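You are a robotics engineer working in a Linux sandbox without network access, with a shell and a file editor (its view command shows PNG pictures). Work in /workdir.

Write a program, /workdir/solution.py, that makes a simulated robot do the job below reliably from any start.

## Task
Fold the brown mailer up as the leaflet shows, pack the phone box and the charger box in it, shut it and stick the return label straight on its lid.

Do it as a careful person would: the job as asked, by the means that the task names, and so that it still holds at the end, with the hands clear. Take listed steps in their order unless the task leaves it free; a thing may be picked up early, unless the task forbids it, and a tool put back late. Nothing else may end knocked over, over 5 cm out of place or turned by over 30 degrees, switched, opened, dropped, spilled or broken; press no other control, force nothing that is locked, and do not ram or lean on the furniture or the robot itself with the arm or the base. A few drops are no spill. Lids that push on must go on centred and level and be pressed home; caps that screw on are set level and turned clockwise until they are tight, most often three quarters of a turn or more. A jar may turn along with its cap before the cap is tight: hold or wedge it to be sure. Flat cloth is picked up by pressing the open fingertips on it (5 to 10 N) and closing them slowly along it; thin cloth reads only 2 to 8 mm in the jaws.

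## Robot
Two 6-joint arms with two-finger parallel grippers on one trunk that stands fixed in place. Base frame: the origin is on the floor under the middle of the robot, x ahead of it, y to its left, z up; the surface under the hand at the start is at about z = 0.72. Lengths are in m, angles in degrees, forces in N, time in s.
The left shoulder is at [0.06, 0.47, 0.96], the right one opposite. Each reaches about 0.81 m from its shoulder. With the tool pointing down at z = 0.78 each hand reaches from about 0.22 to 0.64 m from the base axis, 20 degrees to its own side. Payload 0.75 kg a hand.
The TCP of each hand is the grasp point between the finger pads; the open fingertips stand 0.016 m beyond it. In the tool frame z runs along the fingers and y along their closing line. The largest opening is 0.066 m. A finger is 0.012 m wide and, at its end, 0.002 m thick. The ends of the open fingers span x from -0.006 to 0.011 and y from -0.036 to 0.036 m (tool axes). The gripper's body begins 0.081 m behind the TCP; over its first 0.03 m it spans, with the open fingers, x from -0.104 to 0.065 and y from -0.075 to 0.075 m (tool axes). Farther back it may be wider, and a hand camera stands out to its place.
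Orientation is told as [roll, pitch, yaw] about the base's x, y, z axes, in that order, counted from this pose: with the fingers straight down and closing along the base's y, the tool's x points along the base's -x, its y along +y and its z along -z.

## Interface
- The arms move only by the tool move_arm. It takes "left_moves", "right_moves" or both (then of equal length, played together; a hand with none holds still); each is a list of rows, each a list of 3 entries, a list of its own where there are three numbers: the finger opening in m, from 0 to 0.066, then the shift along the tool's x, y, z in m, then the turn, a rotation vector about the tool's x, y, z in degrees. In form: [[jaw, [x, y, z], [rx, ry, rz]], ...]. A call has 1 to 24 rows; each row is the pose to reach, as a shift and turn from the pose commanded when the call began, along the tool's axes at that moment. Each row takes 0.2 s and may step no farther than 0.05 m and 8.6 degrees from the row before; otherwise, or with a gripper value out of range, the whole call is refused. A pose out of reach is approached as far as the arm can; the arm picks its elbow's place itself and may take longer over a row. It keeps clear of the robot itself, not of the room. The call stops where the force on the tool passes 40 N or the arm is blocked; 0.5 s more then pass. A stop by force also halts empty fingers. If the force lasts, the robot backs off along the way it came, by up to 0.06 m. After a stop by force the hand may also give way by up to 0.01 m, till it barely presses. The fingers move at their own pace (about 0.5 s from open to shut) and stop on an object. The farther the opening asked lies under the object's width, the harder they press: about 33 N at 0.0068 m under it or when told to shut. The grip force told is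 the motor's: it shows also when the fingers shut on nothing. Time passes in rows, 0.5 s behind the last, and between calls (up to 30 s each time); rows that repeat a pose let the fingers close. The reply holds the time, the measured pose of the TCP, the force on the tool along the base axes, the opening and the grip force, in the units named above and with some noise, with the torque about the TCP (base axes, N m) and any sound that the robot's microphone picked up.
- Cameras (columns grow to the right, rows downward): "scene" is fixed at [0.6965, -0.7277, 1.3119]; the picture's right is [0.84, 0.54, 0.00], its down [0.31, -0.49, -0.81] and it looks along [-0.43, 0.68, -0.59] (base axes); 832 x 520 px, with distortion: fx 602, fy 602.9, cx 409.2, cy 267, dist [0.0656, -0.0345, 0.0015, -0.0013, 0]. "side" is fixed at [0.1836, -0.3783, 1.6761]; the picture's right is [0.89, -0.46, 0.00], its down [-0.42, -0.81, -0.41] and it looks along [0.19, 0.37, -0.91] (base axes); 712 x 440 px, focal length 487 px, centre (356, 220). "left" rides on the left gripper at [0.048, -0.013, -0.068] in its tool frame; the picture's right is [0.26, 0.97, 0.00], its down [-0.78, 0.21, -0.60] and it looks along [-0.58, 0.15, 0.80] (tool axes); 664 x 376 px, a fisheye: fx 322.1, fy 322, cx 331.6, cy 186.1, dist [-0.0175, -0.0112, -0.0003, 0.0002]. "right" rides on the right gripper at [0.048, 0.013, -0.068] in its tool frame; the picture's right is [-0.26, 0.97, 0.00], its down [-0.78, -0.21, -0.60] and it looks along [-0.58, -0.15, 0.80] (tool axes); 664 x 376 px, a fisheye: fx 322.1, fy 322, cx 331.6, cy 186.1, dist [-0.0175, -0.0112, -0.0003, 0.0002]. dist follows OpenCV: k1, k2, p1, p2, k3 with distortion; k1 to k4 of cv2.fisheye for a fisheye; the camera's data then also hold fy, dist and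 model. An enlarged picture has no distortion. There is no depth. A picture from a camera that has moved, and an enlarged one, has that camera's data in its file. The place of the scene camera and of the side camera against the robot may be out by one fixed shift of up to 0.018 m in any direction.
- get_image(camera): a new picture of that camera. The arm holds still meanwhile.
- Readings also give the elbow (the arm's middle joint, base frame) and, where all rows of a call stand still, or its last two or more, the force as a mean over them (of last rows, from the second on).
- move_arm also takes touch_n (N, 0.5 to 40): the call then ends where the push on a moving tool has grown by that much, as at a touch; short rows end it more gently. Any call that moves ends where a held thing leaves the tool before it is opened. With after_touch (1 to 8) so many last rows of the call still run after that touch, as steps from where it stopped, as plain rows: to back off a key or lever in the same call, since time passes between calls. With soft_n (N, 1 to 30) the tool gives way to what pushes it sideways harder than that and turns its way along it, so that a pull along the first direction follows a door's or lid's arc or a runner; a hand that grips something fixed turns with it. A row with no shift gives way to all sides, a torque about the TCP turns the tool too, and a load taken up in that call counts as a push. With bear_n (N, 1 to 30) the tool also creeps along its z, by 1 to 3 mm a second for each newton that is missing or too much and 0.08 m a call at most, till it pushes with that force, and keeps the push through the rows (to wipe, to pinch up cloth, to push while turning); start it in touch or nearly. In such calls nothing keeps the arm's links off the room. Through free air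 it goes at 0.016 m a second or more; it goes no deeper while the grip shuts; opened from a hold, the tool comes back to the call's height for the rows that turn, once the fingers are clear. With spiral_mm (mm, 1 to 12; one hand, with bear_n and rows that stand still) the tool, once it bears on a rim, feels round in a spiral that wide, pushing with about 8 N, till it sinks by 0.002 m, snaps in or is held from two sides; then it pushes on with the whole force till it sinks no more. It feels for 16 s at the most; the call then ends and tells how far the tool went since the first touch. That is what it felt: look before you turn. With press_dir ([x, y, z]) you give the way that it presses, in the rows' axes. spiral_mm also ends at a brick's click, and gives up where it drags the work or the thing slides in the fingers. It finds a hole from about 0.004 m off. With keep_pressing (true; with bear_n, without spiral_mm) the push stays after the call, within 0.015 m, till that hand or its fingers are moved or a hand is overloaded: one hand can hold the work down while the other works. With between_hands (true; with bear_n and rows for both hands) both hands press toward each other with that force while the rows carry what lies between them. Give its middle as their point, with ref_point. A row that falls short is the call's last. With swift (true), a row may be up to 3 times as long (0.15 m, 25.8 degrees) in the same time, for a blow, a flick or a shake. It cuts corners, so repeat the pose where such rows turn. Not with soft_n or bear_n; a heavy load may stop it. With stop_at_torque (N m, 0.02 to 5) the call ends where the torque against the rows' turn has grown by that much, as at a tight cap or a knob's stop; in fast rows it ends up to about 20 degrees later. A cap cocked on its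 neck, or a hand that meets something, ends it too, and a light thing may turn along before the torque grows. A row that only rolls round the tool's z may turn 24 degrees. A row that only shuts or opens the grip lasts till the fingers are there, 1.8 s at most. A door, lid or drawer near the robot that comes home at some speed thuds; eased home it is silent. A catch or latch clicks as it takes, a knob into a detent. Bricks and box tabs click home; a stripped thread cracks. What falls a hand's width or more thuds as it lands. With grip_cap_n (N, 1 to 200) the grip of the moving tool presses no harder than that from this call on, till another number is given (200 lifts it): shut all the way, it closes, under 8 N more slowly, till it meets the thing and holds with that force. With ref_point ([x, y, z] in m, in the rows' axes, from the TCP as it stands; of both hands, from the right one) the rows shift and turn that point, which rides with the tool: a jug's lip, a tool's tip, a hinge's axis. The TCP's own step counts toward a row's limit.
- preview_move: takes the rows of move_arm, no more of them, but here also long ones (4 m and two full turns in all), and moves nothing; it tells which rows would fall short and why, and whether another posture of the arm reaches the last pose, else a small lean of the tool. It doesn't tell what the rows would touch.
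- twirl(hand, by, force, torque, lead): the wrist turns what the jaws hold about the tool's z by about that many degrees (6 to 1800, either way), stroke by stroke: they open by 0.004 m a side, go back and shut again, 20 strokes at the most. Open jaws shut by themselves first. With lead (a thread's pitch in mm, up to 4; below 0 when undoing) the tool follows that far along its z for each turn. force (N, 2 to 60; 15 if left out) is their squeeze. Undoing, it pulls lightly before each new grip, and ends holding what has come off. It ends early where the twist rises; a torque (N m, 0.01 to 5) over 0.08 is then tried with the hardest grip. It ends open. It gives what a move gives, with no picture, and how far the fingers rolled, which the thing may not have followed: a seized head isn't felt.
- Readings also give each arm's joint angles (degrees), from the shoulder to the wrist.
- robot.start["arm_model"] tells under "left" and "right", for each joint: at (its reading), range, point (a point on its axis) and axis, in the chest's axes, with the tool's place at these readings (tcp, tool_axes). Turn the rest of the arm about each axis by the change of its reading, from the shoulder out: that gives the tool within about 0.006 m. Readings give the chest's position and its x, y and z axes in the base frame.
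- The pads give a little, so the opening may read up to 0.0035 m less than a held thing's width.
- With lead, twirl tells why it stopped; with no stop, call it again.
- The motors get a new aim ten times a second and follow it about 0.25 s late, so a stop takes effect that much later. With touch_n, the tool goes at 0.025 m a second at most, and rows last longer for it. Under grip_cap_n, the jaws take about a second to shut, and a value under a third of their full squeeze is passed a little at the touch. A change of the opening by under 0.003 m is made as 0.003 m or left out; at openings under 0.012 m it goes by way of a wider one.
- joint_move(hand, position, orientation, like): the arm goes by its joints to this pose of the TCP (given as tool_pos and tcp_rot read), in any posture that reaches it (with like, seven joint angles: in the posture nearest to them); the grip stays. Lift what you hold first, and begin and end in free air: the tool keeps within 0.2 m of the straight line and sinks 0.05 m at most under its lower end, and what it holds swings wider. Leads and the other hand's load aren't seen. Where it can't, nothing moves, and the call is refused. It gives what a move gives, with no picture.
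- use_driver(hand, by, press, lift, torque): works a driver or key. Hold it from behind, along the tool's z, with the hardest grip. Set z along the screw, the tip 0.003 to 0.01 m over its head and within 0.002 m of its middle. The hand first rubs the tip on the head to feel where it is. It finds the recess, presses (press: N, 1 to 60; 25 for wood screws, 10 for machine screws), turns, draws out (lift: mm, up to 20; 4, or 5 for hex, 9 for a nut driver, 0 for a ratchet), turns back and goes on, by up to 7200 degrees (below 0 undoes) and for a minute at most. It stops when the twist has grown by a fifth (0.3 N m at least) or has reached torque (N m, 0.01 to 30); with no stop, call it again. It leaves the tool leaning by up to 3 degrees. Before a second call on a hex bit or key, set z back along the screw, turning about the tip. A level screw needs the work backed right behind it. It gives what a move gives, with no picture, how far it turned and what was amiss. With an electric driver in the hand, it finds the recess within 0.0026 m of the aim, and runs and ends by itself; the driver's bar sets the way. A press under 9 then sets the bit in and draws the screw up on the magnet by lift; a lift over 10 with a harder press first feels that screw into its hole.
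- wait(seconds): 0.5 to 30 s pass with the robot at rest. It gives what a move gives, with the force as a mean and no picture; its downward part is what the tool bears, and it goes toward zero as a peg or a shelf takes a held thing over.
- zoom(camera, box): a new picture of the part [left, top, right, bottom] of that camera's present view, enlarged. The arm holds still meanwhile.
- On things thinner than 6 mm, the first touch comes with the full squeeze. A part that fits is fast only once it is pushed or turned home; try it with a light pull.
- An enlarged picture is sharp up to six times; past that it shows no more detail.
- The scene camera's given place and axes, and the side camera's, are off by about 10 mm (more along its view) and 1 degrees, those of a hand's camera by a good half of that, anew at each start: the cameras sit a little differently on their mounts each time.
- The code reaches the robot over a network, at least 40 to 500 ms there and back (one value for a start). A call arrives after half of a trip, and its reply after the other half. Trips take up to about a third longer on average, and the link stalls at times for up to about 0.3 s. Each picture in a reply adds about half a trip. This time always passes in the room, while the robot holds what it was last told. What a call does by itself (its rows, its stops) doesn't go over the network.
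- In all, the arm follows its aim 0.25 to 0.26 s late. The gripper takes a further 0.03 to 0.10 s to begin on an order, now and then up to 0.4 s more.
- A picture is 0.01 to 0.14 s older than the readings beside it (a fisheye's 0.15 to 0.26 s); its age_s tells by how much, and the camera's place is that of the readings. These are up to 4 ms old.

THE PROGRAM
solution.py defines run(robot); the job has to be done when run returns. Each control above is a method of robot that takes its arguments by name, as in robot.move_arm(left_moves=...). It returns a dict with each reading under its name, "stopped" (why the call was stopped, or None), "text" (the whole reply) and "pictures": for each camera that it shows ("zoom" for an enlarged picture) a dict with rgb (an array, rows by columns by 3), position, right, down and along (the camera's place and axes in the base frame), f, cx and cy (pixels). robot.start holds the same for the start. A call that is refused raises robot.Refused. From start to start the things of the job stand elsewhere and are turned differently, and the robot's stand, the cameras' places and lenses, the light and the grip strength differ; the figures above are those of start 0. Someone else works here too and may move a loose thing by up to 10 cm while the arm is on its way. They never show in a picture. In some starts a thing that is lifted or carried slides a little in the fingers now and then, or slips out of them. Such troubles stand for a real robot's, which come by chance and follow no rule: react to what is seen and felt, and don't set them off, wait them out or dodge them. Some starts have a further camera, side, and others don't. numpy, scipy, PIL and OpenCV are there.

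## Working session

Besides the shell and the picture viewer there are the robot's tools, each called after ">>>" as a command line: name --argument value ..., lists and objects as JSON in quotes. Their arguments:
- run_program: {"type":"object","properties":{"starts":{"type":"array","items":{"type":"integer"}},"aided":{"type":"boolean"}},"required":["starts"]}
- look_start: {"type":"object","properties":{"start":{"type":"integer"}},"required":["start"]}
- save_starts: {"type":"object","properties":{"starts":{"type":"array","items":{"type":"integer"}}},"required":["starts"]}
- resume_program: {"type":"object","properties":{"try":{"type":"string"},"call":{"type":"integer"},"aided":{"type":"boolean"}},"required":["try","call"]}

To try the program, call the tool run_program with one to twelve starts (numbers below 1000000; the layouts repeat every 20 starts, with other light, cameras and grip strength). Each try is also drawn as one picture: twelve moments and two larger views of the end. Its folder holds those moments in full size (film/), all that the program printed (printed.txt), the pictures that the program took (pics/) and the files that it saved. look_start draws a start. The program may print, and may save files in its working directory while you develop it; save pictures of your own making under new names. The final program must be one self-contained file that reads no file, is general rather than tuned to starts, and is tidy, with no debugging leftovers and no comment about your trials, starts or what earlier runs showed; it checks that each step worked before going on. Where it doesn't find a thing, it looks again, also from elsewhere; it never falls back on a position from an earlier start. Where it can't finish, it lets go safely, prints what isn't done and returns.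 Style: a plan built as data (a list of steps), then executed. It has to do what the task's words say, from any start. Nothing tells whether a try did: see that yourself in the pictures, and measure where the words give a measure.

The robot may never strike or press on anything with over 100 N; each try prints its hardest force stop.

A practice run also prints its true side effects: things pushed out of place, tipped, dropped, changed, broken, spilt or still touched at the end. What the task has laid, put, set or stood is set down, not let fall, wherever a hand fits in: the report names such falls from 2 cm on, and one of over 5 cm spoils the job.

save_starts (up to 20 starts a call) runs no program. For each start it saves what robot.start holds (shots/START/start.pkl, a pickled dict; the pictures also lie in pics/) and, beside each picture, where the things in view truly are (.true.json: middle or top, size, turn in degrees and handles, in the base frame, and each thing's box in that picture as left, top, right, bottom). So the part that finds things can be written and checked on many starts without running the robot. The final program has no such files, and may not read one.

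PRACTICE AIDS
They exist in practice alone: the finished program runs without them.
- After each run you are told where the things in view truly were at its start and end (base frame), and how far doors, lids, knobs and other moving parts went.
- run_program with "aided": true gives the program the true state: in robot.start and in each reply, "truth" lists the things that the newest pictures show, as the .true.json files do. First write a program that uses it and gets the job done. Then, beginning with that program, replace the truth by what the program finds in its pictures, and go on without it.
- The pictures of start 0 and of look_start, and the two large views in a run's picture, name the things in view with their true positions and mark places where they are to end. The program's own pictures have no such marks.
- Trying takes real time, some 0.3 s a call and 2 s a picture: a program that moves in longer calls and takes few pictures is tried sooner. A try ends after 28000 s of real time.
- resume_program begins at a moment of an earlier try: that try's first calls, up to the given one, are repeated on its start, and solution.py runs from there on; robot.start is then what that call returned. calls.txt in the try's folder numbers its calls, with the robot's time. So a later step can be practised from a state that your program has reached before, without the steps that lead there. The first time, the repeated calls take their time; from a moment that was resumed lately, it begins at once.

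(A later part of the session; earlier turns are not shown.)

```bash
cd /workdir; cat src/h_job.py
```

```text
# ---------------------------------------------------------------- the job

TAG = {1: 'L', -1: 'R'}
ROLLED = {'outer': 89.5, 'top': 90, 'inner': 89.5, 'front_ear': 89.5, 'back_ear': 89.5}
PACKED_TOP = {'phone': 0.021, 'charger': 0.039}
LID_TOP = 0.061
FINISH = (0.39, 0.)                         # where the mailer lies best once its walls stand
FINISHING = wing_stroke() + mirrored(show_stroke(Hold(0, 0, 0), False) + stick_stroke(Hold(0, 0, 0)))
SURE = 0.7                                  # the likeness from which a thing counts as seen
SEARCH = ((0.45, 0.25), (0.33, 0.33), (0.56, 0.3), (0.54, 0.1), (0.3, 0.12), (0.42, -0.05))
Grasp = namedtuple('Grasp', 'cost frame R put')


class Job:
    """What is known of the table, and the steps of the work."""

    def __init__(self, robot):
        self.robot, self.drive = robot, Driver(robot)
        self.arms = self.drive.arms
        self.box, self.angles, self.locked = planar(0.31, 0, 0), dict.fromkeys(HINGES, 0.), set()
        self.things, self.bounds, self.achieved, self.expected = {}, None, set(), {}
        self.doubted, self.hold, self.flips = set(), None, ()

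    # Looking.

    def lookout(self, side, rise=0):
        """Bring a hand to where it is out of the way and its camera sees the mailer."""
        x, y, yaw = xy_yaw(self.box)
        frame = planar(np.clip(x, 0.31, 0.44), np.clip(y, -0.16, 0.16), np.clip(yaw, -0.2, 0.2))
        self.drive.perform(move('turn', LOOKOUT.but((0, 0, rise)), flip=False), side, frame)

    def both_views(self):
        for side in TAG:
            self.lookout(side)
        return self.drive.photos(*self.arms.values())

    def look(self, **expected):
        """See where the mailer and the loose boxes lie and how the mailer is folded. Returns the views."""
        free = [name for name in HINGES if name not in self.locked]
        expected = {name: angle for name, angle in expected.items() if name in free}
        for _ in range(3):
            views, before = self.both_views(), self.box
            tracker = Tracker(views, self.box, self.angles, expected,
                              [name for name in free if name in expected or abs(self.angles[name]) > 3])
            x = tracker.follow()
            if tracker.misfit(x) > 0.015:
                box, angles = tracker.unpack(x)
                tracker = Tracker(views, self.box, self.angles, expected, free)
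                x = tracker.search(np.r_[xy_yaw(box), [angles[name] for name in free]])
            self.box, angles = tracker.unpack(x)
            if tracker.misfit(x) < 0.05:
                self.angles = angles
                if apart(self.box, before)[0] < 0.04:
                    self.notice(views)
                    return views
        raise Trouble('the mailer does not look as it should')

    def note(self, name, T):
        self.things[name] = Thing(T, SIZES[name])
        if name == 'label':
            self.things['feeder'] = Thing(T @ pose([0.043, 0, 0]), (0.118, 0.12, 0.075))

    def notice(self, views):
        """Keep track of the loose boxes from afar. Half hidden, a box may seem turned about its mark."""
        for name in PACKED_TOP.keys() - self.achieved - self.doubted:
            likeness, T = best_spot(views, name, TABLE + SIZES[name][2], (0.45, 0.25), 0.3)
            if likeness > SURE and not self.inside(T):
                known, mark = self.things.get(name), np.r_[MARKS[name][0].outline.mean(0) / 1e3, 0]
                if not known or apart(T, known.pose)[0] < 0.02 or norm(apply(T, mark) - apply(known.pose, mark)) > 0.02:
                    self.note(name, T)

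    def inside(self, T):
        return (np.abs((inv(self.box) @ T)[:2, 3]) < (0.05, 0.085)).all()

    def peer(self, side, point, z):
        """A view of a point from high above."""
        out = (np.r_[point, 0] - shoulder(side)) * (1, 1, 0)
        height = TABLE + 0.235 - z
        tips = shoulder(side) * (1, 1, 0) + unit(out) * np.clip(norm(out) - 0.6 * height, 0.2, 0.47) + (z + height) * UP
        arm = self.arms[side]
        self.drive.swing(arm, Aim(at_tip(tips, rz(np.arctan2(out[1], out[0])) @ DOWN), 0.066, np.zeros(3)))
        return self.drive.photos(arm)[0]

    def find(self, name):
        """Look for a thing where it was last seen, and then all over its side of the table."""
        side, z = -1 if name == 'label' else 1, TABLE + SIZES[name][2]
        hints = [self.things[name].pose[:2, 3]] if name in self.things else []
        self.lookout(side, 65)
        for hint in hints + [np.multiply(point, (1, side)) for point in SEARCH]:
            for _ in range(2):
                likeness, T = spot(self.peer(side, hint, z), name, z, hint, 0.22)
                if likeness < SURE or self.inside(T):
                    break
                if norm(T[:2, 3] - hint) < 0.03:
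                    self.note(name, T)
                    return self.lookout(side, 65)
                hint = T[:2, 3]
        self.lookout(side, 65)
        raise Trouble(f'the {name} is not to be seen')

    # Making room and working.

    def make_room(self, options, ideal, fee=25, handicap=6, errand=None, **folds):
        """Lay the mailer where one of the (stroke, side) options has room, and return its index."""
        def plan(things):
            planner = Planner(self.arms, things, self.bounds, errand)
            return planner, planner.best(sweeps, tows, xy_yaw(self.box), np.r_[ideal, 0], fee, handicap)

        def obstacle(cost):
            """A loose box that is worth sliding out of the way, and the shift."""
            for name in sorted(PACKED_TOP.keys() & self.things.keys()):
                planner, choice = plan([thing for other, thing in self.things.items() if other != name])
                needs, now = [(sweeps[choice.option], choice.place)], xy_yaw(self.box)
                if choice.tow is not None:
                    needs += [(tows[choice.tow], place) for place in np.linspace(now, choice.place, 5)]
                extra, shift = planner.parking(self.things[name], Sweep([], 1, self.angles), now, needs)
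                if choice.cost + extra + 25 < cost:
                    return name, shift

        sweeps = [Sweep(stroke, side, self.angles, {**self.angles, **folds}) for stroke, side in options]
        holds = tow_options(self.angles)
        tows = [Sweep(stroke, side, self.angles) for stroke, side in holds]
        for fee in (fee, fee + 25, fee + 50, fee + 80, np.inf):
            choice = plan(list(self.things.values()))[1]
            if choice.cost > 70 and errand is None and fee < np.inf and (found := obstacle(choice.cost)):
                self.slide(*found)
                self.look()
                choice = plan(list(self.things.values()))[1]
            if span(choice.place, xy_yaw(self.box)) < 4:
                return choice.option
            goal = planar(*choice.place, self.box[2, 3])
            self.drive.perform(*holds[choice.tow], self.box, goal)
            self.box = goal
            self.look()

    def effort(self, stroke, side, frame):
        """The cost of a stroke away from the mailer, as to reach, the robot's stand and the table."""
        sweep, place = Sweep(stroke, side), xy_yaw(frame)
        return (4 * shortfall(sweep.leeway(place, self.arms), 7)
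                + 3 * shortfall(sweep.margins(place[None], self.bounds)[0, 0], 8))

    @staticmethod
    def errand(stroke, side, frame):
        return apply(frame, Sweep(stroke, side).points / 1e3)

    def slide(self, name, shift):
        """Slide a box over the table with the left hand."""
        self.find(name)
        T = self.things[name].pose
        frames = [planar(*T[:2, 3], azimuth) for azimuth in (self.outward(name), 0)]
        options = [(slope, slide_stroke(slope, shift @ frame[:3, :3] * 1e3), frame)
                   for frame in frames for slope in range(-60, 41, 10)]
        _, stroke, frame = min(options, key=lambda key: self.effort(key[1], 1, key[2]) + abs(key[0] + 20) / 10)
        if self.locked:
            self.make_room([([], 1)], FINISH, errand=self.errand(stroke, 1, frame))
        self.drive.perform(stroke, 1, frame)
        self.note(name, pose(shift) @ T)
        self.find(name)

    def work(self, stroke, side, **expected):
        """Play a stroke, and look at what it has done."""
        self.expected = expected
        self.drive.perform(stroke, side, self.box)
        return self.look(**expected)

    def folded(self, **least):
        return all(self.angles[name] >= angle for name, angle in least.items())

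    def withdraw(self, arm, let_go=True):
        """Draw a hand back, up and to its own side, leaning it if reach demands. Tell whether it is out."""
        def go(*tips, **options):
            aims = [Aim(at_tip(p, R), jaw, np.zeros(3)) for p in tips]
            return self.drive.attempt(self.drive.move, {arm: aims}, step=15, **options)

        def is_high():
            return apply(arm.pose(), TIP)[2] > TABLE + 0.11

        def gap():
            return max(0, BYPASS / 1e3 - arm.side * apply(inv(self.box) @ arm.pose(), TIP)[1])

        for tilt in (0, 0, 12, 24):
            if is_high() and gap() < 0.07:
                break
            arm.relax()
            tip, R, jaw = apply(arm.pose(), TIP), arm.pose()[:3, :3], arm.row.aim.jaw
            if let_go and arm.grip > 3 and arm.width > 0.001:
                jaw = min(0.066, arm.width + 0.012)
            go(tip + 0.002 * UP, hold=2, grip_cap_n=200)
            back = tip - 0.05 * R[:, 2]
            above = np.r_[back[:2], max(back[2], TABLE + 0.14)]
            R = rot(rad(tilt) * unit(np.cross(tip - shoulder(arm.side), UP))) @ R
            if go(back, above) and is_high():
                go(above + arm.side * gap() * self.box[:3, 1])
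        return is_high()

    def back_off(self):
        """Draw both hands out of the work, the one that holds it down last. Tell whether they are out."""
        return all([self.withdraw(arm) for arm in sorted(self.arms.values(), key=lambda arm: norm(arm.row.aim.push))])

    # The steps.

    def survey(self):
        """Find the flat blank, and calibrate the arms and their cameras on it."""
        for arm in self.arms.values():
            arm.calibration = np.zeros(21)
            arm.stay(0.066)
        views = self.both_views()
        self.box, share = find_blank(views)
        if share < 0.5:
            self.box, share = find_blank(views + [View(self.robot.get_image(camera='scene')['pictures']['scene'])])
        views = []
        for side, arm in self.arms.items():
            for T in survey_poses(side, self.box[1, 3]):
                self.drive.move({arm: [Aim(T, 0.066, np.zeros(3))]}, step=45, turn=8)
                views += self.drive.photos(arm)
            self.lookout(side)
        for least in (0, 5):
            sightings = [(view, seen) for view in views if (seen := sight_blank(view, self.box)) is not None]
            counts = [sum(view.arm is arm for view, _ in sightings) for arm in self.arms.values()]
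            if not sightings or min(counts) < least:
                raise Trouble('the blank is not where it was first seen')
            self.box, misses = calibrate(self.arms, sightings, self.box)
        fitted = self.box
        for arm in self.arms.values():
            arm.stay(0.066)
        self.look()
        if np.percentile(misses, 80) > 0.002 or apart(fitted, self.box)[0] > 0.004:
            raise Trouble('the views of the blank do not agree')
        self.achieved.add('survey')

    def find_things(self):
        """Find the boxes and the label, and from their places the free part of the table."""
        for name in SIZES.keys() - self.things.keys():
            self.find(name)
        blank = apply(self.box, card_points({}) / 1e3)
        self.bounds = Bounds(min(RIGHT_Y, self.things['label'].pose[1, 3] - 0.015),
                             max(blank[:, 1].max(), *(thing.rim()[:, 1].max() for thing in self.things.values())),
                             max(PLATFORM_X, blank[:, 0].min()) + 0.03)

    def raise_wall(self, wall):
        """Pinch an ear of a wall up, and raise the wall by it."""
        ears = {side: f'{wall}_ear{TAG[side]}' for side in TAG}
        if self.angles[wall] > 35:
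            pinch = []
            takes = [(take_standing_wall(wall, self.angles[wall], self.angles[ears[side]]), side) for side in TAG]
        else:
            pinch = pinch_stroke(82 if wall == 'back' else -80, 146.5)
            turns = (10, -8) if wall == 'back' else (-10,)
            takes = [(take_flat_wall(wall, turn), side) for side in TAG for turn in turns]
        options = [(pinch + wall_stroke(wall, *take), side) for take, side in takes]
        take, side = takes[self.make_room(options, (0.32, 0.04), **{wall: 150})]
        if pinch:
            self.work(pinch, side, **{ears[side]: 12})
            if self.angles[ears[side]] < 6:
                raise Trouble('the ear has not come up')
        self.work(wall_stroke(wall, *take), side, **{wall: 86, ears[side]: -3, ears[-side]: -10})

    def loosen_side(self, side):
        """Bend the edge of a flat side up, so that a finger fits under it."""
        stroke = pinch_stroke(-20, 220.2, 36, 180)
        self.make_room([(stroke, side)], (0.35, 0.04 * side))
        self.work(stroke, side, **{'inner' + TAG[side]: 11})

    def fold_ears(self, side, least=76):
        """Fold in those ears of one side that still stand out, one at a time."""
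        def stroke(walls):
            sweeps = (ear_stroke(wall, self.angles[wall], self.angles[ears[wall]]) for wall in walls)
            return held(sum(sweeps, []), HOLD_BASE, 20)

        ears = {wall: f'{wall}_ear{TAG[side]}' for wall in ('back', 'front')}
        walls = [wall for wall, ear in ears.items() if self.angles[ear] < least]
        for k, wall in enumerate(walls):
            ahead = [stroke(walls[k:]) + lift_stroke() + roll_stroke()] * (side > 0) + [stroke(walls[k:])]
            self.make_room([(option, side) for option in ahead + [stroke([wall])]], (0.355, 0.03 * side), handicap=35)
            self.work(stroke([wall]), side, **{ears[wall]: 86})

    def lift_side(self, side):
        """Raise a side from the table.

        The ear of a leaning wall is in the way of the roll, and an ear that stands out makes its wall
        lean as the side comes up. Both are put right first, unless the other side holds the walls already.
        """
        def make_room(stroke):
            options = [(held(stroke + ahead, HOLD_BASE, 20), side) for ahead in (roll_stroke(), [])]
            self.make_room(options, (0.355, 0.03 * side), 50 if side > 0 else 25, 35)

        if not self.locked:
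            self.fold_ears(side, 83)
        for wall in ('back', 'front'):
            if self.angles[wall] < 84.5:
                make_room(upright_stroke(wall) + lift_stroke())
                self.work(held(upright_stroke(wall), HOLD_BASE, 20), side, **{wall: 87})
        make_room(lift_stroke())
        self.work(held(lift_stroke(), HOLD_BASE, 20), side, **{'outer' + TAG[side]: 48})

    def roll_side(self, side):
        """Roll a side over its ears, and press its tabs home."""
        def upright():
            return self.drive.clicks or self.folded(**{outer: 80}) and self.angles[top] + self.angles[inner] > 155

        rolled = {name + TAG[side]: angle for name, angle in ROLLED.items()}
        outer, top, inner, *ears = rolled
        if not upright():
            if not self.folded(**{outer: 25}):
                if not self.folded(**dict.fromkeys(ears, 60)):
                    self.fold_ears(side)
                self.lift_side(side)
            roll = held(roll_stroke(self.angles[top] + self.angles[inner] > 75), HOLD_BASE, 20)
            self.make_room([(roll + seat_stroke(), side)], (0.355, 0.03 * side), 50)
            self.work(roll, side, **rolled)
        for force in (25, 32):
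            if not upright():
                raise Trouble('the inner wall has not stayed down')
            self.work(seat_stroke(force), side, **rolled)
            if self.drive.clicks:
                break
        if upright():
            if self.locked:
                rolled.update(front=89.3, back=89.3)
            self.angles.update(rolled)
            self.locked.update(rolled)

    def outward(self, name):
        """The direction (radians) in which a thing lies from the left shoulder."""
        return np.arctan2(*(self.things[name].pose[:3, 3] - shoulder(1))[1::-1])

    def grasps(self, name):
        """Ways to take a box, leaning as far as reach demands."""
        (x, y, yaw), azimuth = xy_yaw(self.things[name].pose), self.outward(name)
        to_read = inv(self.arms[1].error(self.arms[1].q))
        for quarter, put in enumerate(PUTS[name]):
            frame = planar(x, y, azimuth + (yaw + (quarter + 1) * np.pi / 2 - azimuth) % np.pi - np.pi / 2)
            toward = np.sign(frame[:3, :3].T @ rz(azimuth) @ (0, -1, 0))
            for pitch, roll in product(range(0, 13, 4), (0, 4, 8)):
                R = ry(rad(pitch) * toward[1]) @ rx(rad(roll) * toward[0]) @ DOWN
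                spare = min(leeway(postures(1, to_read @ frame @ way.pose(1))[0]) for way in pick_ways(R))
                yield Grasp(4 * shortfall(spare, 5) + 0.5 * pitch + roll + 6 * quarter, frame, R, put)

    def grasp(self, name):
        return min(self.grasps(name), key=lambda grasp: grasp.cost)

    def draw_near(self, name):
        """Bring a box within easy reach of the left hand, and clear of the robot's stand."""
        for _ in range(3):
            x = self.things[name].pose[0, 3]
            if x < 0.265:
                self.slide(name, np.array([0.3 - x, 0, 0]))
            elif self.grasp(name).cost > 32:
                self.slide(name, rz(self.outward(name)) @ (-0.07, 0, 0))

    def bypass(self, grasp):
        """The waypoint, in a grasp's frame, by which the hand keeps clear of the mailer's wing."""
        above, to_box = pick_ways(grasp.R)[0], inv(self.box) @ grasp.frame
        return above.but(to_box[1, :3] * max(0, BYPASS - apply(to_box, above.p / 1e3)[1] * 1e3))

    def sight_box(self, name, grasp):
        """Bring the left hand over a box, and return the grasp shifted to where the box lies now."""
        beside, above, before = self.bypass(grasp), pick_ways(grasp.R)[0], self.things[name].pose
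        self.drive.perform(move('turn', beside, flip=False) + move('go', above), 1, grasp.frame)
        likeness, T = spot(self.drive.photos(self.arms[1])[0], name, TABLE + SIZES[name][2], grasp.frame[:2, 3], 0.06)
        if likeness < 0.6 or apart(T, before)[0] > 0.02 or abs(askew(T, before)) > 15:
            self.drive.perform(move('go', beside), 1, grasp.frame)
            self.doubted.add(name)
            self.find(name)
            raise Trouble(f'the {name} box has moved')
        self.note(name, T)
        return grasp._replace(frame=planar(*T[:2, 3], xy_yaw(grasp.frame)[2] + rad(askew(T, before))))

    def is_packed(self, name, views):
        likeness, T = best_spot(views, name, self.box[2, 3] + PACKED_TOP[name], self.box[:2, 3], 0.1)
        return likeness > (0.5 if name == 'phone' else 0.65) and self.inside(T)

    def put_back(self, grasp):
        """If the left hand still holds a box, set it down where it was taken from."""
        arm = self.arms[1]
        if arm.width > 0.03 and arm.grip > 5 and self.withdraw(arm, let_go=False):
            self.drive.perform(return_stroke(grasp.R, self.bypass(grasp)), 1, grasp.frame)

    def pack(self, name):
        """Set a box down in the mailer, and see that it lies there."""
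        if not self.is_packed(name, self.look()):
            self.draw_near(name)
            grasp = self.grasp(name)
            errand = self.errand(pick_stroke(grasp.R, grasp.put.jaw), 1, grasp.frame)
            self.make_room([(put_stroke(grasp.put) + FINISHING, 1)], FINISH, errand=errand)
            grasp = self.sight_box(name, grasp)
            fetch = pick_stroke(grasp.R, grasp.put.jaw) + move('go', self.bypass(grasp).but(grip=0))
            try:
                self.drive.perform(fetch, 1, grasp.frame)
                self.drive.perform(put_stroke(grasp.put), 1, self.box)
            except (Trouble, self.robot.Refused):
                self.put_back(grasp)
                raise
            if not self.is_packed(name, self.look()) and self.drive.attempt(self.find, name):
                raise Trouble(f'the {name} box lies outside the mailer')
        self.achieved.add(name)
        del self.things[name]

    def wings_in(self):
        return self.folded(lid=36, wingL=72, wingR=72)

    def fold_wings(self):
        """Fold the wings in and lower the lid; a lid that came down without them is raised first."""
        self.make_room([(FINISHING, 1)], FINISH)
        if self.folded(lid=42):
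            stroke = held(reopen_stroke(self.angles['lid'], self.angles['tuck']), HOLD_WALL, 20)
            self.work(stroke, 1, lid=33, wingL=85, wingR=85)
        stroke = wing_stroke(*(self.angles[name] for name in ('lid', 'wingL', 'wingR')))
        self.work(stroke, 1, lid=65, wingL=88, wingR=88)

    def crease_tuck(self):
        """Crease the tuck flap, with the wings in."""
        def stroke():
            return crease_stroke(self.angles['lid'], self.angles['tuck'])

        if not self.wings_in():
            self.fold_wings()
        if not self.wings_in():
            raise Trouble('the wings have not stayed in')
        self.make_room([(held(stroke() + tuck_stroke(), HOLD_WALL, 20), 1)], FINISH)
        self.work(held(stroke(), HOLD_WALL, 20), 1, lid=46, tuck=59)

    def tuck_in(self):
        """Steer the tuck flap in behind the front wall."""
        if self.angles['lid'] > 54 or not self.wings_in():
            self.crease_tuck()
        self.work(held(tuck_stroke(), HOLD_WALL, 20), 1, lid=78, tuck=99)

    def tucked_in(self):
        return self.folded(lid=64, tuck=80) or self.folded(lid=78)

    def shut_lid(self):
        """Press the lid home, once its flap is in."""
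        if not self.tucked_in():
            self.tuck_in()
        if self.tucked_in():
            self.work(shut_stroke(), 1, lid=91, tuck=88)

    def label_skew(self, views):
        """The angle (degrees) by which the label lies askew on the lid; None if it is not there."""
        likeness, T = best_spot(views, 'stuck label', self.box[2, 3] + LID_TOP, self.box[:2, 3], 0.08)
        return askew(T, self.box) if likeness > 0.55 else None

    def sight_label(self, hold):
        """See with the left hand's camera how the right hand really holds the label."""
        hand = self.arms[-1].pose()
        normal = hand[:3, 1] * np.sign(hand[2, 1])
        between_fingers = pose(apply(hand, TIP), np.c_[hand[:3, 2], np.cross(normal, hand[:3, 2]), normal])
        level, view = planar(0.4, 0, 0), self.drive.photos(self.arms[1])[0]
        view.as_read, view.arm = level @ inv(between_fingers) @ view.pose(), None
        middle = apply(level, rz(-rad(hold.turn)) @ (LABEL_END - hold.u, hold.v, 0) / 1e3)
        likeness, T = spot(view, 'label', TABLE, middle, 0.03)
        if likeness > 0.45:
            u, v, turn = xy_yaw(inv(T) @ level) * (1e3, 1e3, deg(1))
            if abs(turn - hold.turn) < 30:
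                return Hold(turn, u + LABEL_END, -v)
        return hold

    def peel_label(self):
        """Take the label from the feeder, by the grip that suits the right arm best."""
        def cost(hold, slope, flip):
            stroke = peel_stroke(hold, slope, flip)
            return (self.effort(stroke, -1, frame) + 3 * shortfall(Sweep(stroke, -1).points[:, 2].min(), 30)
                    + 0.3 * hold.turn + abs(slope - 22))

        frame = planar(*xy_yaw(self.things['label'].pose))
        holds = [Hold(turn, 0, turn / 4.5) for turn in range(0, 91, 15)]
        hold, slope, flip = min(product(holds, (16, 22, 28, 34), (False, True)), key=lambda key: cost(*key))
        peel = peel_stroke(hold, slope, flip)
        options = [(show_stroke(hold, flip) + stick_stroke(hold) + smooth_stroke(), -1) for flip in (False, True)]
        flipped = bool(self.make_room(options, FINISH, errand=self.errand(peel, -1, frame)))
        self.hold, self.flips = hold, (flipped, not flipped)
        self.drive.perform(peel, -1, frame)

    def lay_label(self):
        """Take the label from the feeder, unless it still clings to the fingers, and lay it on the lid."""
        if self.drive.attempt(self.find, 'label'):
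            self.peel_label()
        if not any(self.drive.attempt(self.drive.perform, show_stroke(self.hold, flip), -1, self.box)
                   for flip in self.flips):
            raise Trouble('the label cannot be brought to the lid')
        return self.work(stick_stroke(self.sight_label(self.hold)), -1)

    def stick_label(self):
        """Lay the label on the lid, press it on and see how straight it lies."""
        if self.label_skew(self.look()) is None and self.label_skew(self.lay_label()) is None:
            raise Trouble('the label is not on the lid')
        skew = self.label_skew(self.work(smooth_stroke(), -1))
        if skew is None:
            raise Trouble('the label has not stayed on the lid')
        if abs(skew) > 5:
            print(f'The label lies {abs(skew):.0f} degrees askew.')
        self.achieved.add('label')

    def carry_out(self, step):
        """Try a step until it is done, and tell whether it is."""
        self.drive.clicks = 0
        for _ in range(step.tries):
            if step.done(self):
                break
            self.expected = {}
            try:
                step.act(self, *step.arguments)
            except (Trouble, self.robot.Refused) as trouble:
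                print(f'While trying to {step.title}: {trouble}')
                if not self.back_off():
                    return False
                if 'survey' in self.achieved:
                    self.drive.attempt(self.look, **self.expected)
        return step.done(self)


Step = namedtuple('Step', 'title act arguments done tries', defaults=(5,))
PLAN = [
    Step('find the mailer', Job.survey, (), lambda job: 'survey' in job.achieved),
    Step('find the boxes and the label', Job.find_things, (), lambda job: job.bounds is not None, 2),
    Step('raise the front wall', Job.raise_wall, ('front',), lambda job: job.folded(front=79)),
    Step('raise the back wall', Job.raise_wall, ('back',), lambda job: job.folded(back=78)),
    Step('loosen the left side', Job.loosen_side, (1,), lambda job: job.folded(innerL=6)),
    Step('loosen the right side', Job.loosen_side, (-1,), lambda job: job.folded(innerR=6)),
    Step('fold the right ears in', Job.fold_ears, (-1,), lambda job: job.folded(front_earR=76, back_earR=76), 6),
    Step('fold the left ears in', Job.fold_ears, (1,), lambda job: job.folded(front_earL=76, back_earL=76), 6),
    Step('lift the left side', Job.lift_side, (1,), lambda job: job.folded(outerL=25)),
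    Step('roll the left side over', Job.roll_side, (1,), lambda job: 'topL' in job.locked),
    Step('lift the right side', Job.lift_side, (-1,), lambda job: job.folded(outerR=25)),
    Step('roll the right side over', Job.roll_side, (-1,), lambda job: 'topR' in job.locked),
    Step('pack the phone box', Job.pack, ('phone',), lambda job: 'phone' in job.achieved, 6),
    Step('pack the charger box', Job.pack, ('charger',), lambda job: 'charger' in job.achieved, 6),
    Step('fold the wings in', Job.fold_wings, (), lambda job: job.folded(lid=45) and job.wings_in()),
    Step('crease the tuck flap', Job.crease_tuck, (), lambda job: job.folded(tuck=45)),
    Step('tuck the flap in', Job.tuck_in, (), Job.tucked_in),
    Step('shut the lid', Job.shut_lid, (), lambda job: job.folded(lid=86, tuck=50), 4),
    Step('stick the label on', Job.stick_label, (), lambda job: 'label' in job.achieved, 3),
]


def run(robot):
    """Carry out the plan, and say what is left undone."""
    job = Job(robot)
    for k, step in enumerate(PLAN):
        if not job.carry_out(step):
            job.back_off()
            print('Not done: ' + '; '.join(step.title for step in PLAN[k:]) + '.')
            return
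    print('The mailer is folded, packed, shut and labelled.')
```

```bash
cd /workdir; cat src/f_strokes.py
```

```text
# ---------------------------------------------------------------- strokes

class Way:
    """A waypoint of the left hand in the mailer's frame; the right hand takes its mirror image.

    The tip of one finger (1 or -1; 0 for the middle between them) lies at p when the fingers
    are jaw apart. grip is the opening asked for, and push the force that the tip is to exert.
    """

    def __init__(self, p, R, jaw=0, finger=0, grip=None, push=(0, 0, 0)):
        self.p, self.R, self.jaw, self.finger = np.array(p, float), R, jaw, finger
        self.grip, self.push = jaw if grip is None else grip, push

    def but(self, shift=(0, 0, 0), back=0, jaw=None, **changes):
        """The same waypoint without its push, shifted, drawn back along the fingers or otherwise changed."""
        way = Way(self.p + shift - back * self.R[:, 2], self.R, self.jaw, self.finger, self.grip)
        if jaw is not None:
            way.jaw = way.grip = jaw
        vars(way).update(changes)
        return way

    def offset(self, side):
        return TIP + [0, side * self.finger * (self.jaw / 2 + 1) / 1e3, 0]

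    def pose(self, side):
        M = np.diag([1., side, 1.])
        return at_tip(M @ self.p / 1e3, M @ self.R @ M, self.offset(side))


Move = namedtuple('Move', 'who verb ways options')
OWN, OTHER, BOTH = (1,), (-1,), (1, -1)
LOOKOUT = Way((0, 250, 170), lean(0, 0, 270), 66)
BYPASS = 245                                # a box in the hand passes the wings this far to the left
HOLD_FLAT = {'front': Way((35, 25, 2.8), lean(0, 25, 90), 50), 'back': Way((0, 207, 2.8), lean(0, 9, 90), 50)}
HOLD_BASE = Way((-12, 27, 3.2), lean(-4, 24, 200))
HOLD_WALL = Way((-15, 92, 61.5), lean(0, 36), push=(0, -3, 0))      # inward as well, lest the mailer tip


def move(verb, *ways, who=OWN, **options):
    """A stroke of one move. The verbs are those of the Driver; strokes are joined by adding them."""
    return [Move(who, verb, ways, options)]


def perch(way):
    """Where a hand turns to a waypoint's orientation, clear of everything."""
    return Way((-15, 195, 145), way.R, way.grip)


def reach(*ways, who=OWN, flip=False):
    """Come in from the perch through some waypoints."""
    return (move('turn', perch(ways[0]), who=who, flip=flip)
            + move('go', *ways, who=who, step=25, hold=1) + move('settle', who=who))


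def leave(*ways, who=OWN):
    """Go out through some waypoints to the perch."""
    return move('go', *ways, perch(ways[-1]), who=who, step=30) + move('relax', who=who)


def touch(way, force, who=OWN):
    """Lower a fingertip onto a surface, and count heights from there."""
    return (move('go', way.but(), who=who, step=4) + move('go', way.but(push=(0, 0, -force)), who=who, hold=1)
            + move('ground', who=who))


def press(way, force, who=OWN):
    """Come down on a surface and keep pressing on it."""
    return (reach(way.but((0, 10, 95)), way.but((0, 0, 7)), who=who) + touch(way, min(force, 7), who)
            + move('go', way.but(push=way.push - force * UP), who=who, hold=1) + move('arrive', who=who, within=8))


def skim(start, end, flip):
    """Feel for the table beside a raised flap, and slide a fingertip under the flap just clear of the table."""
    return (reach(start.but((0, 0, 64)), start.but((0, 0, 6)), flip=flip) + touch(start, 4)
            + move('go', start.but((0, 0, 4)), hold=1) + move('settle') + move('go', end.but((0, 0, 4)), step=5))


def release(way, who=OWN):
    return move('go', way.but(), way.but((0, 0, 12)), who=who, step=10) + leave(way.but((0, 10, 95)), who=who)


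def held(stroke, hold, force):
    """A stroke during which the other hand holds the mailer down."""
    return stroke[:1] + press(hold, force, OTHER) + stroke[1:] + release(hold, OTHER)


def mirrored(stroke):
    return [step._replace(who=tuple(-w for w in step.who)) for step in stroke]


def on_panel(name, point, **angles):
    """A point of the flat blank, and its panel's axes, with the mailer folded to these angles."""
    frame = fold(angles)[name]
    return apply(frame, point), frame[:3, :3]


def tow_by_pressing(u, v, *slopes):
    """Slide the flat blank under the fingertips of both hands."""
    enter, part = [], []
    for who, slope in zip((OWN, OTHER), slopes):
        way = Way((u, v, CARD), lean(15, slope, 270))
        enter += press(way, 11, who)
        part += release(way, who)
    return enter + move('tow', who=BOTH, drag=5, slip=0.12, step=5, turn=1.5) + part


def tow_by_wall(angle, slope):
    """Slide the mailer by its front wall."""
    p, R = on_panel('front', (-100, 45, 0), front=angle)[0], ry(rad(max(angle, 91)))
    free = Way(p, R @ tool((-np.cos(rad(slope)), np.sin(rad(slope)), 0), UP), 30)
    grip = free.but(jaw=0)
    return (reach(free.but(back=70), free.but(back=22)) + move('go', free, step=8, hold=1) + move('go', grip, hold=4)
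            + move('feel', least=0.5, most=6) + move('go', grip.but((0, 0, 2))) + move('tow', step=7, turn=2)
            + move('settle') + move('go', free, hold=3) + leave(free.but(back=70)))


def tow_by_corners(slope):
    """Slide the folded mailer with the fingers of each hand astride one of two opposite corners."""
    enter, part = [], []
    for who, end in ((OWN, 1), (OTHER, -1)):
        outward = np.array([end, 1, 0]) / np.sqrt(2)
        astride = Way((58 * end, 99.5, 45) - 9 * outward, lean(0, slope, 270 - 45 * end), 34)
        free = astride.but(22 * outward)
        enter += reach(free.but((0, 25, 70)), free, who=who) + move('go', astride, who=who, step=5, hold=1)
        part += move('go', free, who=who, step=8) + leave(free.but((0, 25, 70)), who=who)
    return enter + move('tow', who=BOTH, squeeze=6, step=5, turn=1.5) + part


def tow_options(angles):
    """The (stroke, side) options for towing the mailer as it is folded, the best one first."""
    if angles['lid'] > 30:
        return [(tow_by_corners(slope), side) for slope in (25, 35) for side in (1, -1)]
    if angles['front'] > 60:
        return [(tow_by_wall(angles['front'], slope), side) for slope in (8, 24) for side in (1, -1)]
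    return [(tow_by_pressing(*point, *slopes), 1) for point in ((85, 120), (30, 125), (170, 110))
            for slopes in ((8, 8), (0, 22), (22, 0), (22, 22))]


def pinch_stroke(u, edge, top=30, spin=0):
    """One fingertip bears on the card while the other takes a flap by its edge and raises it."""
    finger = 1 if spin else -1
    ways = [Way((u, edge - 62, CARD), lean(0, -a, spin), 61 - 5 * (a / 50) ** 2, finger, push=(0, 0, -9))
            for a in (-2.4, 0, 3, 7, 12, 18, 24, 30, 36) if a <= top]
    end = ways[-1].but(jaw=66)
    return (press(ways[0].but(jaw=66), 9) + move('pinch', *ways)
            + move('go', end.but((0, 0, 12)), step=5, grip_cap_n=200) + leave(end.but((0, 15, 90))))


# The wall's angle, its ear's bend, and how far the hand is turned toward the wall's top.
WALL_KEYS = {'front': ((45, 36, 26), (70, 20, 42), (90, 0, 47), (105, -7, 47), (120, -13, 47),
                       (135, -18, 47), (152, -26, 47), (164, -33, 47)),
             'back': ((45, 26, 24), (70, 12, 30), (90, 0, 30), (105, -5, 30), (120, -12, 30),
                      (135, -19, 30), (152, -28, 30))}


def ear_grip(wall, angle, bend, turn):
    """The grip on a wall's ear."""
    sign = 1 if wall == 'back' else -1
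    wrist = np.array([sign * np.sin(rad(turn)), np.cos(rad(turn)), 0])
    p, R = on_panel(wall + '_earL', np.array([sign * 86, 120, -2.4]) - 6 * wrist,
                    **{wall: angle, wall + '_earL': bend})
    return Way(p, R @ tool(wrist, -UP), 3, 1, grip=0, push=(0, 0, min(0, 90 - angle) / 15))


def take_flat_wall(wall, turn):
    """Slide a finger under a wall's raised ear, grip the ear and start the wall upward."""
    grip = ear_grip(wall, 0, 46, turn)
    out = unit(-grip.R[:, 2] * [1, 1, 0])
    under = [Way(grip.p * [1, 1, 0] + out * d + UP, grip.R, 66, 1) for d in (43, 5)]
    rising = ear_grip(wall, 20, 44 if wall == 'front' else 39, turn + (WALL_KEYS[wall][0][2] - turn) / 3)
    return (skim(*under, wall == 'back') + move('go', grip.but(grip=3), step=5) + move('go', grip, hold=3)
            + move('feel', least=0.5, most=6),
            move('go', rising, *[ear_grip(wall, *key) for key in WALL_KEYS[wall][:2]], step=8, turn=5))


def take_standing_wall(wall, angle, bend):
    """Grip the ear of a wall that is part of the way up."""
    grip = ear_grip(wall, angle, bend, WALL_KEYS[wall][1][2])
    open_ = grip.but(jaw=36, finger=0)
    return (reach(open_.but(back=50), open_, flip=wall == 'back') + move('go', grip, hold=4)
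            + move('feel', least=0.5, most=6), [])


def wall_stroke(wall, take, rise):
    """Take a wall by its ear, bend it well past upright and let the crease set."""
    over = [ear_grip(wall, *key) for key in WALL_KEYS[wall][2:]]
    free = over[0].but(jaw=30, finger=0)
    return held(take + rise + move('go', *over, step=8, turn=5, hold=2) + move('dwell', seconds=30)
                + move('go', *over[-2::-1], step=8, turn=6) + move('go', free, hold=2) + leave(free.but(back=50)),
                HOLD_FLAT[wall], 12)


# The sweeping fingertip (u, v, z), the opening and any extra slant, on the way in and on the way out.
EAR_KEYS = {'back': (((60, 131, 26, 8, 0.07), (41, 127, 29, 22), (28, 116, 33, 38), (22, 100, 37, 47),
                      (23, 86, 33, 47), (30, 74, 26, 35), (40, 66, 22, 24), (47, 65, 21, 16)),
                     ((43, 65, 21, 16), (37, 66, 22, 21), (27, 74, 24, 29), (21, 84, 26, 32), (21, 94, 28, 46))),
            'front': (((62, 131, 22, 8, 0.07), (41, 127, 26, 22), (28, 116, 31, 38), (22, 100, 36, 48),
                       (23, 86, 33, 48), (30, 74, 26, 33), (41, 67, 22, 18), (48, 65, 22, 11)),
                      ((41, 65, 22, 11), (34, 67, 22, 18), (26, 74, 24, 26), (21, 84, 26, 31), (21, 94, 28, 46)))}


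def ear_way(wall, u, v, z, jaw, slant=0.):
    """The fingers astride a wall's corner, with the inner one's tip u from the mailer's middle."""
    sign, wrist = (1, (slant - 0.24, 0.8, 0.55)) if wall == 'back' else (-1, (slant, 0.7, 0.7))
    return Way((sign * u, v, z), tool(wrist, np.array([1., 0, 0])), jaw, -sign)


def ear_stroke(wall, angle, bend):
    """One finger sweeps an ear round and squeezes it to its wall; the other backs the wall."""
    sign = 1 if wall == 'back' else -1
    corner = on_panel(wall + '_earL', (sign * 100, 146.5, 0), **{wall: angle, wall + '_earL': min(bend, 0)})[0]
    first = ear_way(wall, max(abs(corner[0]), 58) + 23, 134, 28, 4, 0.16)
    inward, outward = ([ear_way(wall, *key) for key in keys] for keys in EAR_KEYS[wall])
    return (reach(first.but(back=50), first, flip=True) + move('go', *inward, step=10, hold=2)
            + move('dwell', seconds=8) * (wall == 'back') + move('go', *outward, step=12)
            + leave(outward[-1].but(back=70)))


def upright_stroke(wall):
    """The outer finger pushes a wall that leans outward upright."""
    slant = 0.2 if wall == 'back' else 0
    wide, narrow = (ear_way(wall, 22, 86, 36, jaw, slant) for jaw in (62, 31))
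    free = ear_way(wall, *EAR_KEYS[wall][1][-1])
    return (reach(wide.but(back=70), wide.but(back=25), flip=True) + move('go', wide, step=8, hold=1)
            + move('go', narrow, hold=10) + move('go', free, step=3) + leave(free.but(back=70)))


def lift_stroke():
    """Slide a finger under a flat side and raise it."""
    R = lean(8, 45, 180)
    under = [Way((-28, v, 1), R, 50, -1) for v in (232, 207)]
    lift = [Way((-28, 98 + r * np.cos(rad(a)), r * np.sin(rad(a))), R, 50, -1)
            for a, r in ((15, 105), (35, 103), (55, 102), (75, 100), (95, 97), (108, 93))]
    return (skim(*under, True) + move('go', *lift, step=15, hold=1) + move('go', *lift[-2:2:-1], step=20)
            + leave(lift[3].but(back=50)))


# The rolling fingertip (v, z), the hand's lean, the opening, and the force outward and downward.
ROLL_KEYS = {'over': ((196, 76, 38, 16, 0, 0), (168, 74, 38, 16, 0, 0), (142, 82, 38, 16, 0, 0),
                      (118, 85, 38, 24, 0, 0), (100, 85, 38, 36, -1, 0), (88, 81, 36, 44, -3, 2),
                      (81, 72, 33, 42, -3, 5), (81, 63, 30, 33, -2, 8)),
             'ease': ((80, 61, 26, 30, 0, 2), (71, 59, 22, 38, 0, 1), (68, 53, 20, 42, 0, 3)),
             'again': ((138, 95, 42, 66, 0, 0), (88, 88, 45, 66, 0, 0), (66, 85, 45, 66, 0, 0), (53, 77, 40, 62, 0, 0),
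                       (57, 61, 30, 50, 0, 2), (62, 50, 20, 42, 0, 3)),
             'down': ((67, 45, 15, 38, 0, 4), (67, 34, 10, 32, 0, 5), (71, 23, 3, 30, 1, 2), (80, 21, -2, 26, 3, -4))}


def roll_stroke(creased=False):
    """Push a raised side upright, roll its inner wall over, and squeeze and draw it into the slots.

    If the inner wall hangs inward already, it is the outer finger that pushes the side upright.
    """
    def squeeze(slope, z, force, grip=0):
        return Way((-28, 90, z), lean(9, slope, 180), 8.4, 1, grip=grip, push=(0, 0, -force))

    def draw(grip):
        return (move('go', squeeze(-2, 18, grip - 1), hold=8, grip_cap_n=grip)
                + move('go', squeeze(-2, 18, 2), squeeze(-2, 18, 0, 14), hold=2))

    over, ease, again, down = ([Way((-28, v, z), lean(9, slope, 180), jaw, 1, push=(0, out, -force))
                                for v, z, slope, jaw, out, force in keys] for keys in ROLL_KEYS.values())
    first, *ways = again if creased else over
    stroke = reach(first.but((0, 10, 45)), first, flip=True) + move('go', *ways, step=7, turn=4, hold=2)
    if not creased:
        stroke += move('dwell', seconds=10) + move('go', *ease, step=5, hold=1)
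    rocking = sum((move('go', squeeze(*key), turn=3, hold=2)
                   for key in ((-2, 24, -2, 24), (-2, 25, -3), (7, 25, -3), (1, 24, -2))), [])
    stroke += (move('go', *down, step=6, hold=1) + move('go', squeeze(1, 23, -4), step=4, hold=3)
               + 3 * move('if', test=lambda drive, arm: arm.width > 0.0096, then=rocking) + draw(13))
    for grip in (19, 25, 25):
        anew = move('go', squeeze(-2, 29, 0, 14), hold=1) + move('go', squeeze(-2, 29, 0), hold=5, grip_cap_n=grip)
        stroke += move('if', test=lambda drive, arm: not drive.clicks, then=anew + draw(grip))
    free = Way((-28, 78, 19), lean(9, 0, 180), 36, 1)
    return (stroke + move('go', free, step=4, hold=2, grip_cap_n=200)
            + leave(free.but((0, 0, 75)), free.but((0, 40, 100), R=over[0].R)))


def seat_stroke(force=25):
    """Press on a rolled wall so that its tabs click home."""
    way = Way((-24, 89.5, 62), lean(-6, 3, 270))
    return press(way, force) + move('dwell', seconds=1) + release(way)


def pick_ways(R):
    """In a frame under a box's middle: where the hand's camera sees the box, and where the hand grips it."""
    return Way(18 * UP - R @ (-47, 0, 99), R, 66), Way((0, 0, 4 + 33 * abs(R[2, 1])), R, 66)


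def holding(width):
    return move('feel', least=width - 6, most=width + 4)


def pick_stroke(R, width):
    """Grip a box that lies on the table, and lift it."""
    above, way = pick_ways(R)
    return (move('go', above, way.but((0, 0, 30)), step=20, hold=1) + move('settle') + move('go', way, step=8, hold=1)
            + move('arrive', within=11) + move('settle') + move('go', way.but(grip=0), hold=4) + holding(width)
            + move('go', way.but((0, 0, 30), grip=0), above.but(grip=0), step=15, hold=1) + holding(width))


def slide_stroke(slope, shift):
    """Press on a box and slide it by a shift, in a frame under its middle."""
    start = Way((0, 0, 18), lean(slope))
    end, above = start.but(shift), (50 * np.sin(rad(slope)), 0, 120)
    return (move('turn', start.but(above), flip=False) + move('go', start.but((0, 0, 12)), step=15, hold=1)
            + move('settle') + move('go', start, start.but(push=(0, 0, -5)), step=4, hold=1)
            + move('go', end.but(push=(0, 0, -5)), step=6, hold=1)
            + move('go', end, end.but((0, 0, 12)), end.but(above), step=12) + move('relax'))


def return_stroke(R, beside):
    """Set the box in the hand back where it was taken from."""
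    above, way = pick_ways(R)
    return (move('turn', beside.but(grip=0), flip=False) + move('go', above.but(grip=0), way.but((0, 0, 30), grip=0))
            + move('go', way.but((0, 0, 2), grip=0), step=6, hold=1) + move('go', way, hold=3)
            + move('go', way.but((0, 0, 30)), above, beside))


def put_stroke(way):
    """Set the box in the hand down inside the mailer."""
    beside, above = (way.but(p=np.array(p, float)) for p in ((-30, BYPASS, 110), (-20, 0, 110)))
    opening = way.jaw + 6
    free = way.but(jaw=opening)
    return (move('turn', beside, flip=False) + holding(way.jaw) + move('go', above, way.but(back=65), step=15, hold=1)
            + move('arrive', within=14) + move('settle') + holding(way.jaw)
            + move('go', way.but(back=22), step=8, hold=1) + move('arrive', within=14) + move('settle')
            + move('go', way, step=3, hold=1) + move('go', free, hold=3) + move('go', free.but(back=60), step=10)
            + move('go', above.but(jaw=opening), beside.but(jaw=opening), step=30) + move('relax'))


# For each box: where it is put, gripped across its width or, turned by a quarter, across its length.
PUTS = {'phone': [Way((8, 0, 10), lean(-12, 0, 270), 58, grip=0)],
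        'charger': [Way((0, 0, 27), lean(-11, 0, 270), 40, grip=0), Way((1, 0, 28), lean(-12, 0, 270), 56, grip=0)]}


def wing_grip(lid, wing, jaw=3, grip=0):
    """The grip on a wing of the lid."""
    p, R = on_panel('wingL', (195.3, 115.2, 0), back=88, lid=lid, wingL=wing)
    return Way(p, R @ tool((np.cos(rad(8)), np.sin(rad(8)), 0), -UP), jaw, grip=grip)


def on_lid(lid, R, r=92, v=20):
    """The fingertips on the outside of the lid, r from its hinge."""
    return Way(on_panel('lid', (115.3 + r, v, -2.5), back=91, lid=lid)[0], R)


def wing_stroke(lid=0, left=0, right=0):
    """Fold both wings in, and lower the lid until the side walls hold them."""
    off, downward = wing_grip(48, 93, 16, 16), [on_lid(a, lean(8, 28, 270)) for a in (48, 58, 68, 78, 88)]

    def take(who, wing):
        open_ = wing_grip(lid, wing, 50, 50)
        return (move('turn', open_.but((0, 25, 0), back=90), who=who, flip=False)
                + move('go', open_.but(back=30), open_, who=who, step=15, hold=1) + move('settle', who=who)
                + move('go', wing_grip(lid, wing), who=who, hold=5) + move('feel', who=who, least=0.5, most=6))

    def let_go(who):
        return (move('go', off, who=who, hold=2) + move('go', off.but(back=25), who=who, step=10)
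                + move('go', off.but((0, 25, 50), back=25), who=who, step=20) + move('relax', who=who))

    inward = [wing_grip(0, a) for a in range(16, 97, 16) if a > min(left, right, 90)]
    return (take(OWN, left) + take(OTHER, right) + move('go', *inward, who=BOTH, step=8, turn=6, hold=1)
            + move('go', *[wing_grip(a, 96) for a in range(8, 49, 8)], who=BOTH, step=8, turn=4, hold=2)
            + let_go(OWN) + move('go', downward[0].but((5, 90, 60)), downward[0].but((15, 0, 15)), step=20, hold=1)
            + move('go', downward[0], step=6, hold=1) + let_go(OTHER)
            + move('go', off.but((0, 110, 60), back=25), who=OTHER) + press(HOLD_WALL, 15, OTHER)
            + move('go', *downward[1:], downward[-1].but(push=(0, 0, -4)), step=6, hold=2) + move('dwell', seconds=5)
            + move('go', downward[3], downward[1], step=8) + leave(downward[1].but((0, 10, 60)))
            + release(HOLD_WALL, OTHER))


def tuck_grip(lid, tuck, jaw=3, grip=0):
    """The grip on the end of the tuck flap."""
    p, R = on_panel('tuck', (253.1, 72, 0), back=91, lid=lid, tuck=tuck)
    return Way(p, R @ tool((0, 1, 0), UP), jaw, grip=grip)


def flap_stroke(lid, tuck, there, back, flip):
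    """Take the tuck flap from the side, and lead it there and back through (lid, tuck) angles."""
    lid = max(lid - 8, min(lid, 52))        # a lid that lies low may yet spring up
    open_, free = tuck_grip(lid, tuck, 66, 66), tuck_grip(*back[-1], 14, 14)
    return (reach(open_.but((0, 0, 25), back=70), open_.but(back=30), open_, flip=flip)
            + move('go', tuck_grip(lid, tuck), hold=5) + move('feel', least=0.5, most=6)
            + move('go', *[tuck_grip(*key) for key in there], step=6, turn=5, hold=1) + move('dwell', seconds=8)
            + move('go', *[tuck_grip(*key) for key in back], step=6, turn=5) + move('go', free, hold=3)
            + move('go', free.but(back=25), step=8) + leave(free.but((0, 0, 25), back=70)))


def reopen_stroke(lid, tuck):
    """Raise the lid again, so that the wings can be taken."""
    keys = [(angle, tuck) for angle in range(50, -11, -10) if angle < lid - 8]
    return flap_stroke(lid, tuck, keys, [(angle, tuck) for angle in (5, 20)], flip=False)


def crease_stroke(lid, tuck):
    """Bend the tuck flap past square."""
    keys = [key for key in ((54, 22), (44, 45), (37, 68), (34, 90), (34, 110)) if key[1] > tuck + 10]
    return flap_stroke(lid, tuck, keys, [(40, 80), (44, 62)], flip=True)


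def corner_grip(lid, tuck, jaw, s, inward, down, v=-42):
    """One fingertip on the tuck flap, s from its crease, and the other on the lid."""
    p = on_panel('tuck', (225.1 + s, v, -2.5), back=91, lid=lid, tuck=tuck)[0]
    hinge = on_lid(lid, DOWN, 0, v).p
    d = unit(on_lid(lid, DOWN, 50, v).p - hinge)
    foot = (p - hinge) @ d
    q = hinge + d * (foot - np.sqrt(jaw ** 2 - norm(p - hinge) ** 2 + foot ** 2))
    return Way(p, lean(-deg(np.arctan2(q[2] - p[2], q[0] - p[0])), 24, 270), jaw, -1, push=(inward, 0, -down))


def tuck_stroke():
    """Squeeze the tuck flap under the lid and steer its edge in behind the front wall."""
    ways = [corner_grip(*key) for key in (
        (46, 58, 66, 40, 0, 0), (50, 76, 66, 42, 0.5, 0), (52, 92, 62, 42, 1, 0), (53, 108, 56, 40, 1.5, 0),
        (53, 122, 50, 38, 2, 0), (59, 119, 48, 33, 1.5, 1), (65, 114, 48, 28, 1, 2), (70, 108, 50, 24, 1, 4),
        (76, 101, 52, 19, 0, 5))]
    free = ways[-1].but((-8, 0, 3), jaw=66)
    return (reach(ways[0].but((0, 60, 50)), ways[0].but((0, 0, 15)))
            + move('go', *ways[:5], step=5, turn=4, hold=2) + move('settle')
            + move('go', *ways[5:], step=4, turn=3, hold=2) + move('relax')
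            + move('go', free, step=5, hold=1) + leave(free.but((0, 0, 55)), free.but((0, 80, 65))))


def shut_stroke(force=15):
    """Press the lid down."""
    ways = [on_lid(a, lean(0, 14, 270), v=0) for a in (66, 70, 80, 89)]
    return (reach(ways[0].but((0, 20, 55)), ways[0].but((0, 0, 15))) + move('go', *ways[1:], step=5, hold=1)
            + move('go', ways[-1].but(push=(0, 0, -force)), hold=3) + release(ways[-1]))


# How the label is held: the hand's turn from the label's axis, and where the fingertips lie on it.
Hold = namedtuple('Hold', 'turn u v')
LABEL_END = 31                              # u and v count from this far before the label's middle


def label_grip(p, slope, hold, jaw):
    """The label's near end, at p, between fingers that lie one above the other."""
    R = ry(rad(slope)) @ rx(rad(max(0, hold.turn - 60) / 3))
    wrist = -np.cos(rad(hold.turn)), np.sin(rad(hold.turn)), 0
    return Way(p + R @ (hold.u, hold.v, 0), R @ tool(wrist, -UP), jaw)


def aside(way, distance):
    """A waypoint drawn back, on the level, from the label."""
    return way.but(-distance * unit(way.R[:, 2] * [1, 1, 0]))


def peel_stroke(hold, slope, flip):
    """Take the label by the end that overhangs the feeder, in a frame under the label's middle."""
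    way = label_grip((-LABEL_END, 0, 74.5 + 10 * np.tan(rad(slope))), slope, hold, 28)
    before = aside(way, 26)
    return (move('turn', before.but((0, 0, 80)), flip=flip) + move('go', before, step=15, hold=1) + move('settle')
            + move('go', way, step=8, hold=1) + move('settle') + move('go', way.but(jaw=0), hold=5)
            + move('go', way.but((0, 0, 25), jaw=0), step=5) + move('go', way.but((0, 0, 90), jaw=0), step=15))


def show_stroke(hold, flip, v=22):
    """Hold the label over the lid, and bring the other hand's camera to face it."""
    way, viewer = label_grip((-15, v, 136), 38, hold, 0), Way((70, -v + 5, 165), lean(-6, 22, 180), 66)
    return (move('turn', way.but((0, 0, 25)), flip=flip) + move('go', way, step=12, hold=1) + move('settle')
            + move('turn', viewer.but((-30, 150, 0)), who=OTHER, flip=False) + move('go', viewer, who=OTHER, hold=1))


def stick_stroke(hold, v=22):
    """Lay the label on the lid, far end first; the other hand pins it while the fingers slide out."""
    ways = [label_grip((u, v, 61 + max(z, hold.turn / 4.5)), slope, hold, 0) for u, z, slope in (
        (-15, 75, 38), (-15, 50, 38), (-19, 40, 37), (-24, 28, 35), (-28, 16, 33), (-30, 10, 32))]
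    pin, free = Way((22, -v, 61), lean(12, 25, 270)), ways[-1].but(jaw=10)
    return (move('go', Way((40, 150, 165), lean(-6, 22, 180), 66), who=OTHER)
            + move('go', *ways[:2], step=12, hold=1) + move('settle')
            + move('go', *ways[2:], step=4, hold=1) + press(pin, 9, OTHER) + move('go', free, hold=4)
            + move('go', aside(free, 24), step=3, hold=1) + move('go', aside(free, 28).but((0, 0, 70)), step=15)
            + release(pin, OTHER))


def smooth_stroke(v=22):
    """Dab the label down all over with both fingertips."""
    dabs = [Way((0, v + across, 61), lean(0, 15, 270), jaw)
            for jaw, across in ((18, 15), (18, -15), (58, -15), (58, 15))]
    stroke = reach(dabs[0].but((0, 0, 60)), dabs[0].but((0, 0, 8)))
    for dab in dabs:
        stroke += move('go', dab.but((0, 0, 8)), dab, dab.but(push=(0, 0, -10)), step=6, hold=2)
        stroke += move('go', dab, dab.but((0, 0, 10)), step=8)
    return stroke + leave(dabs[-1].but((0, 0, 70)))
```

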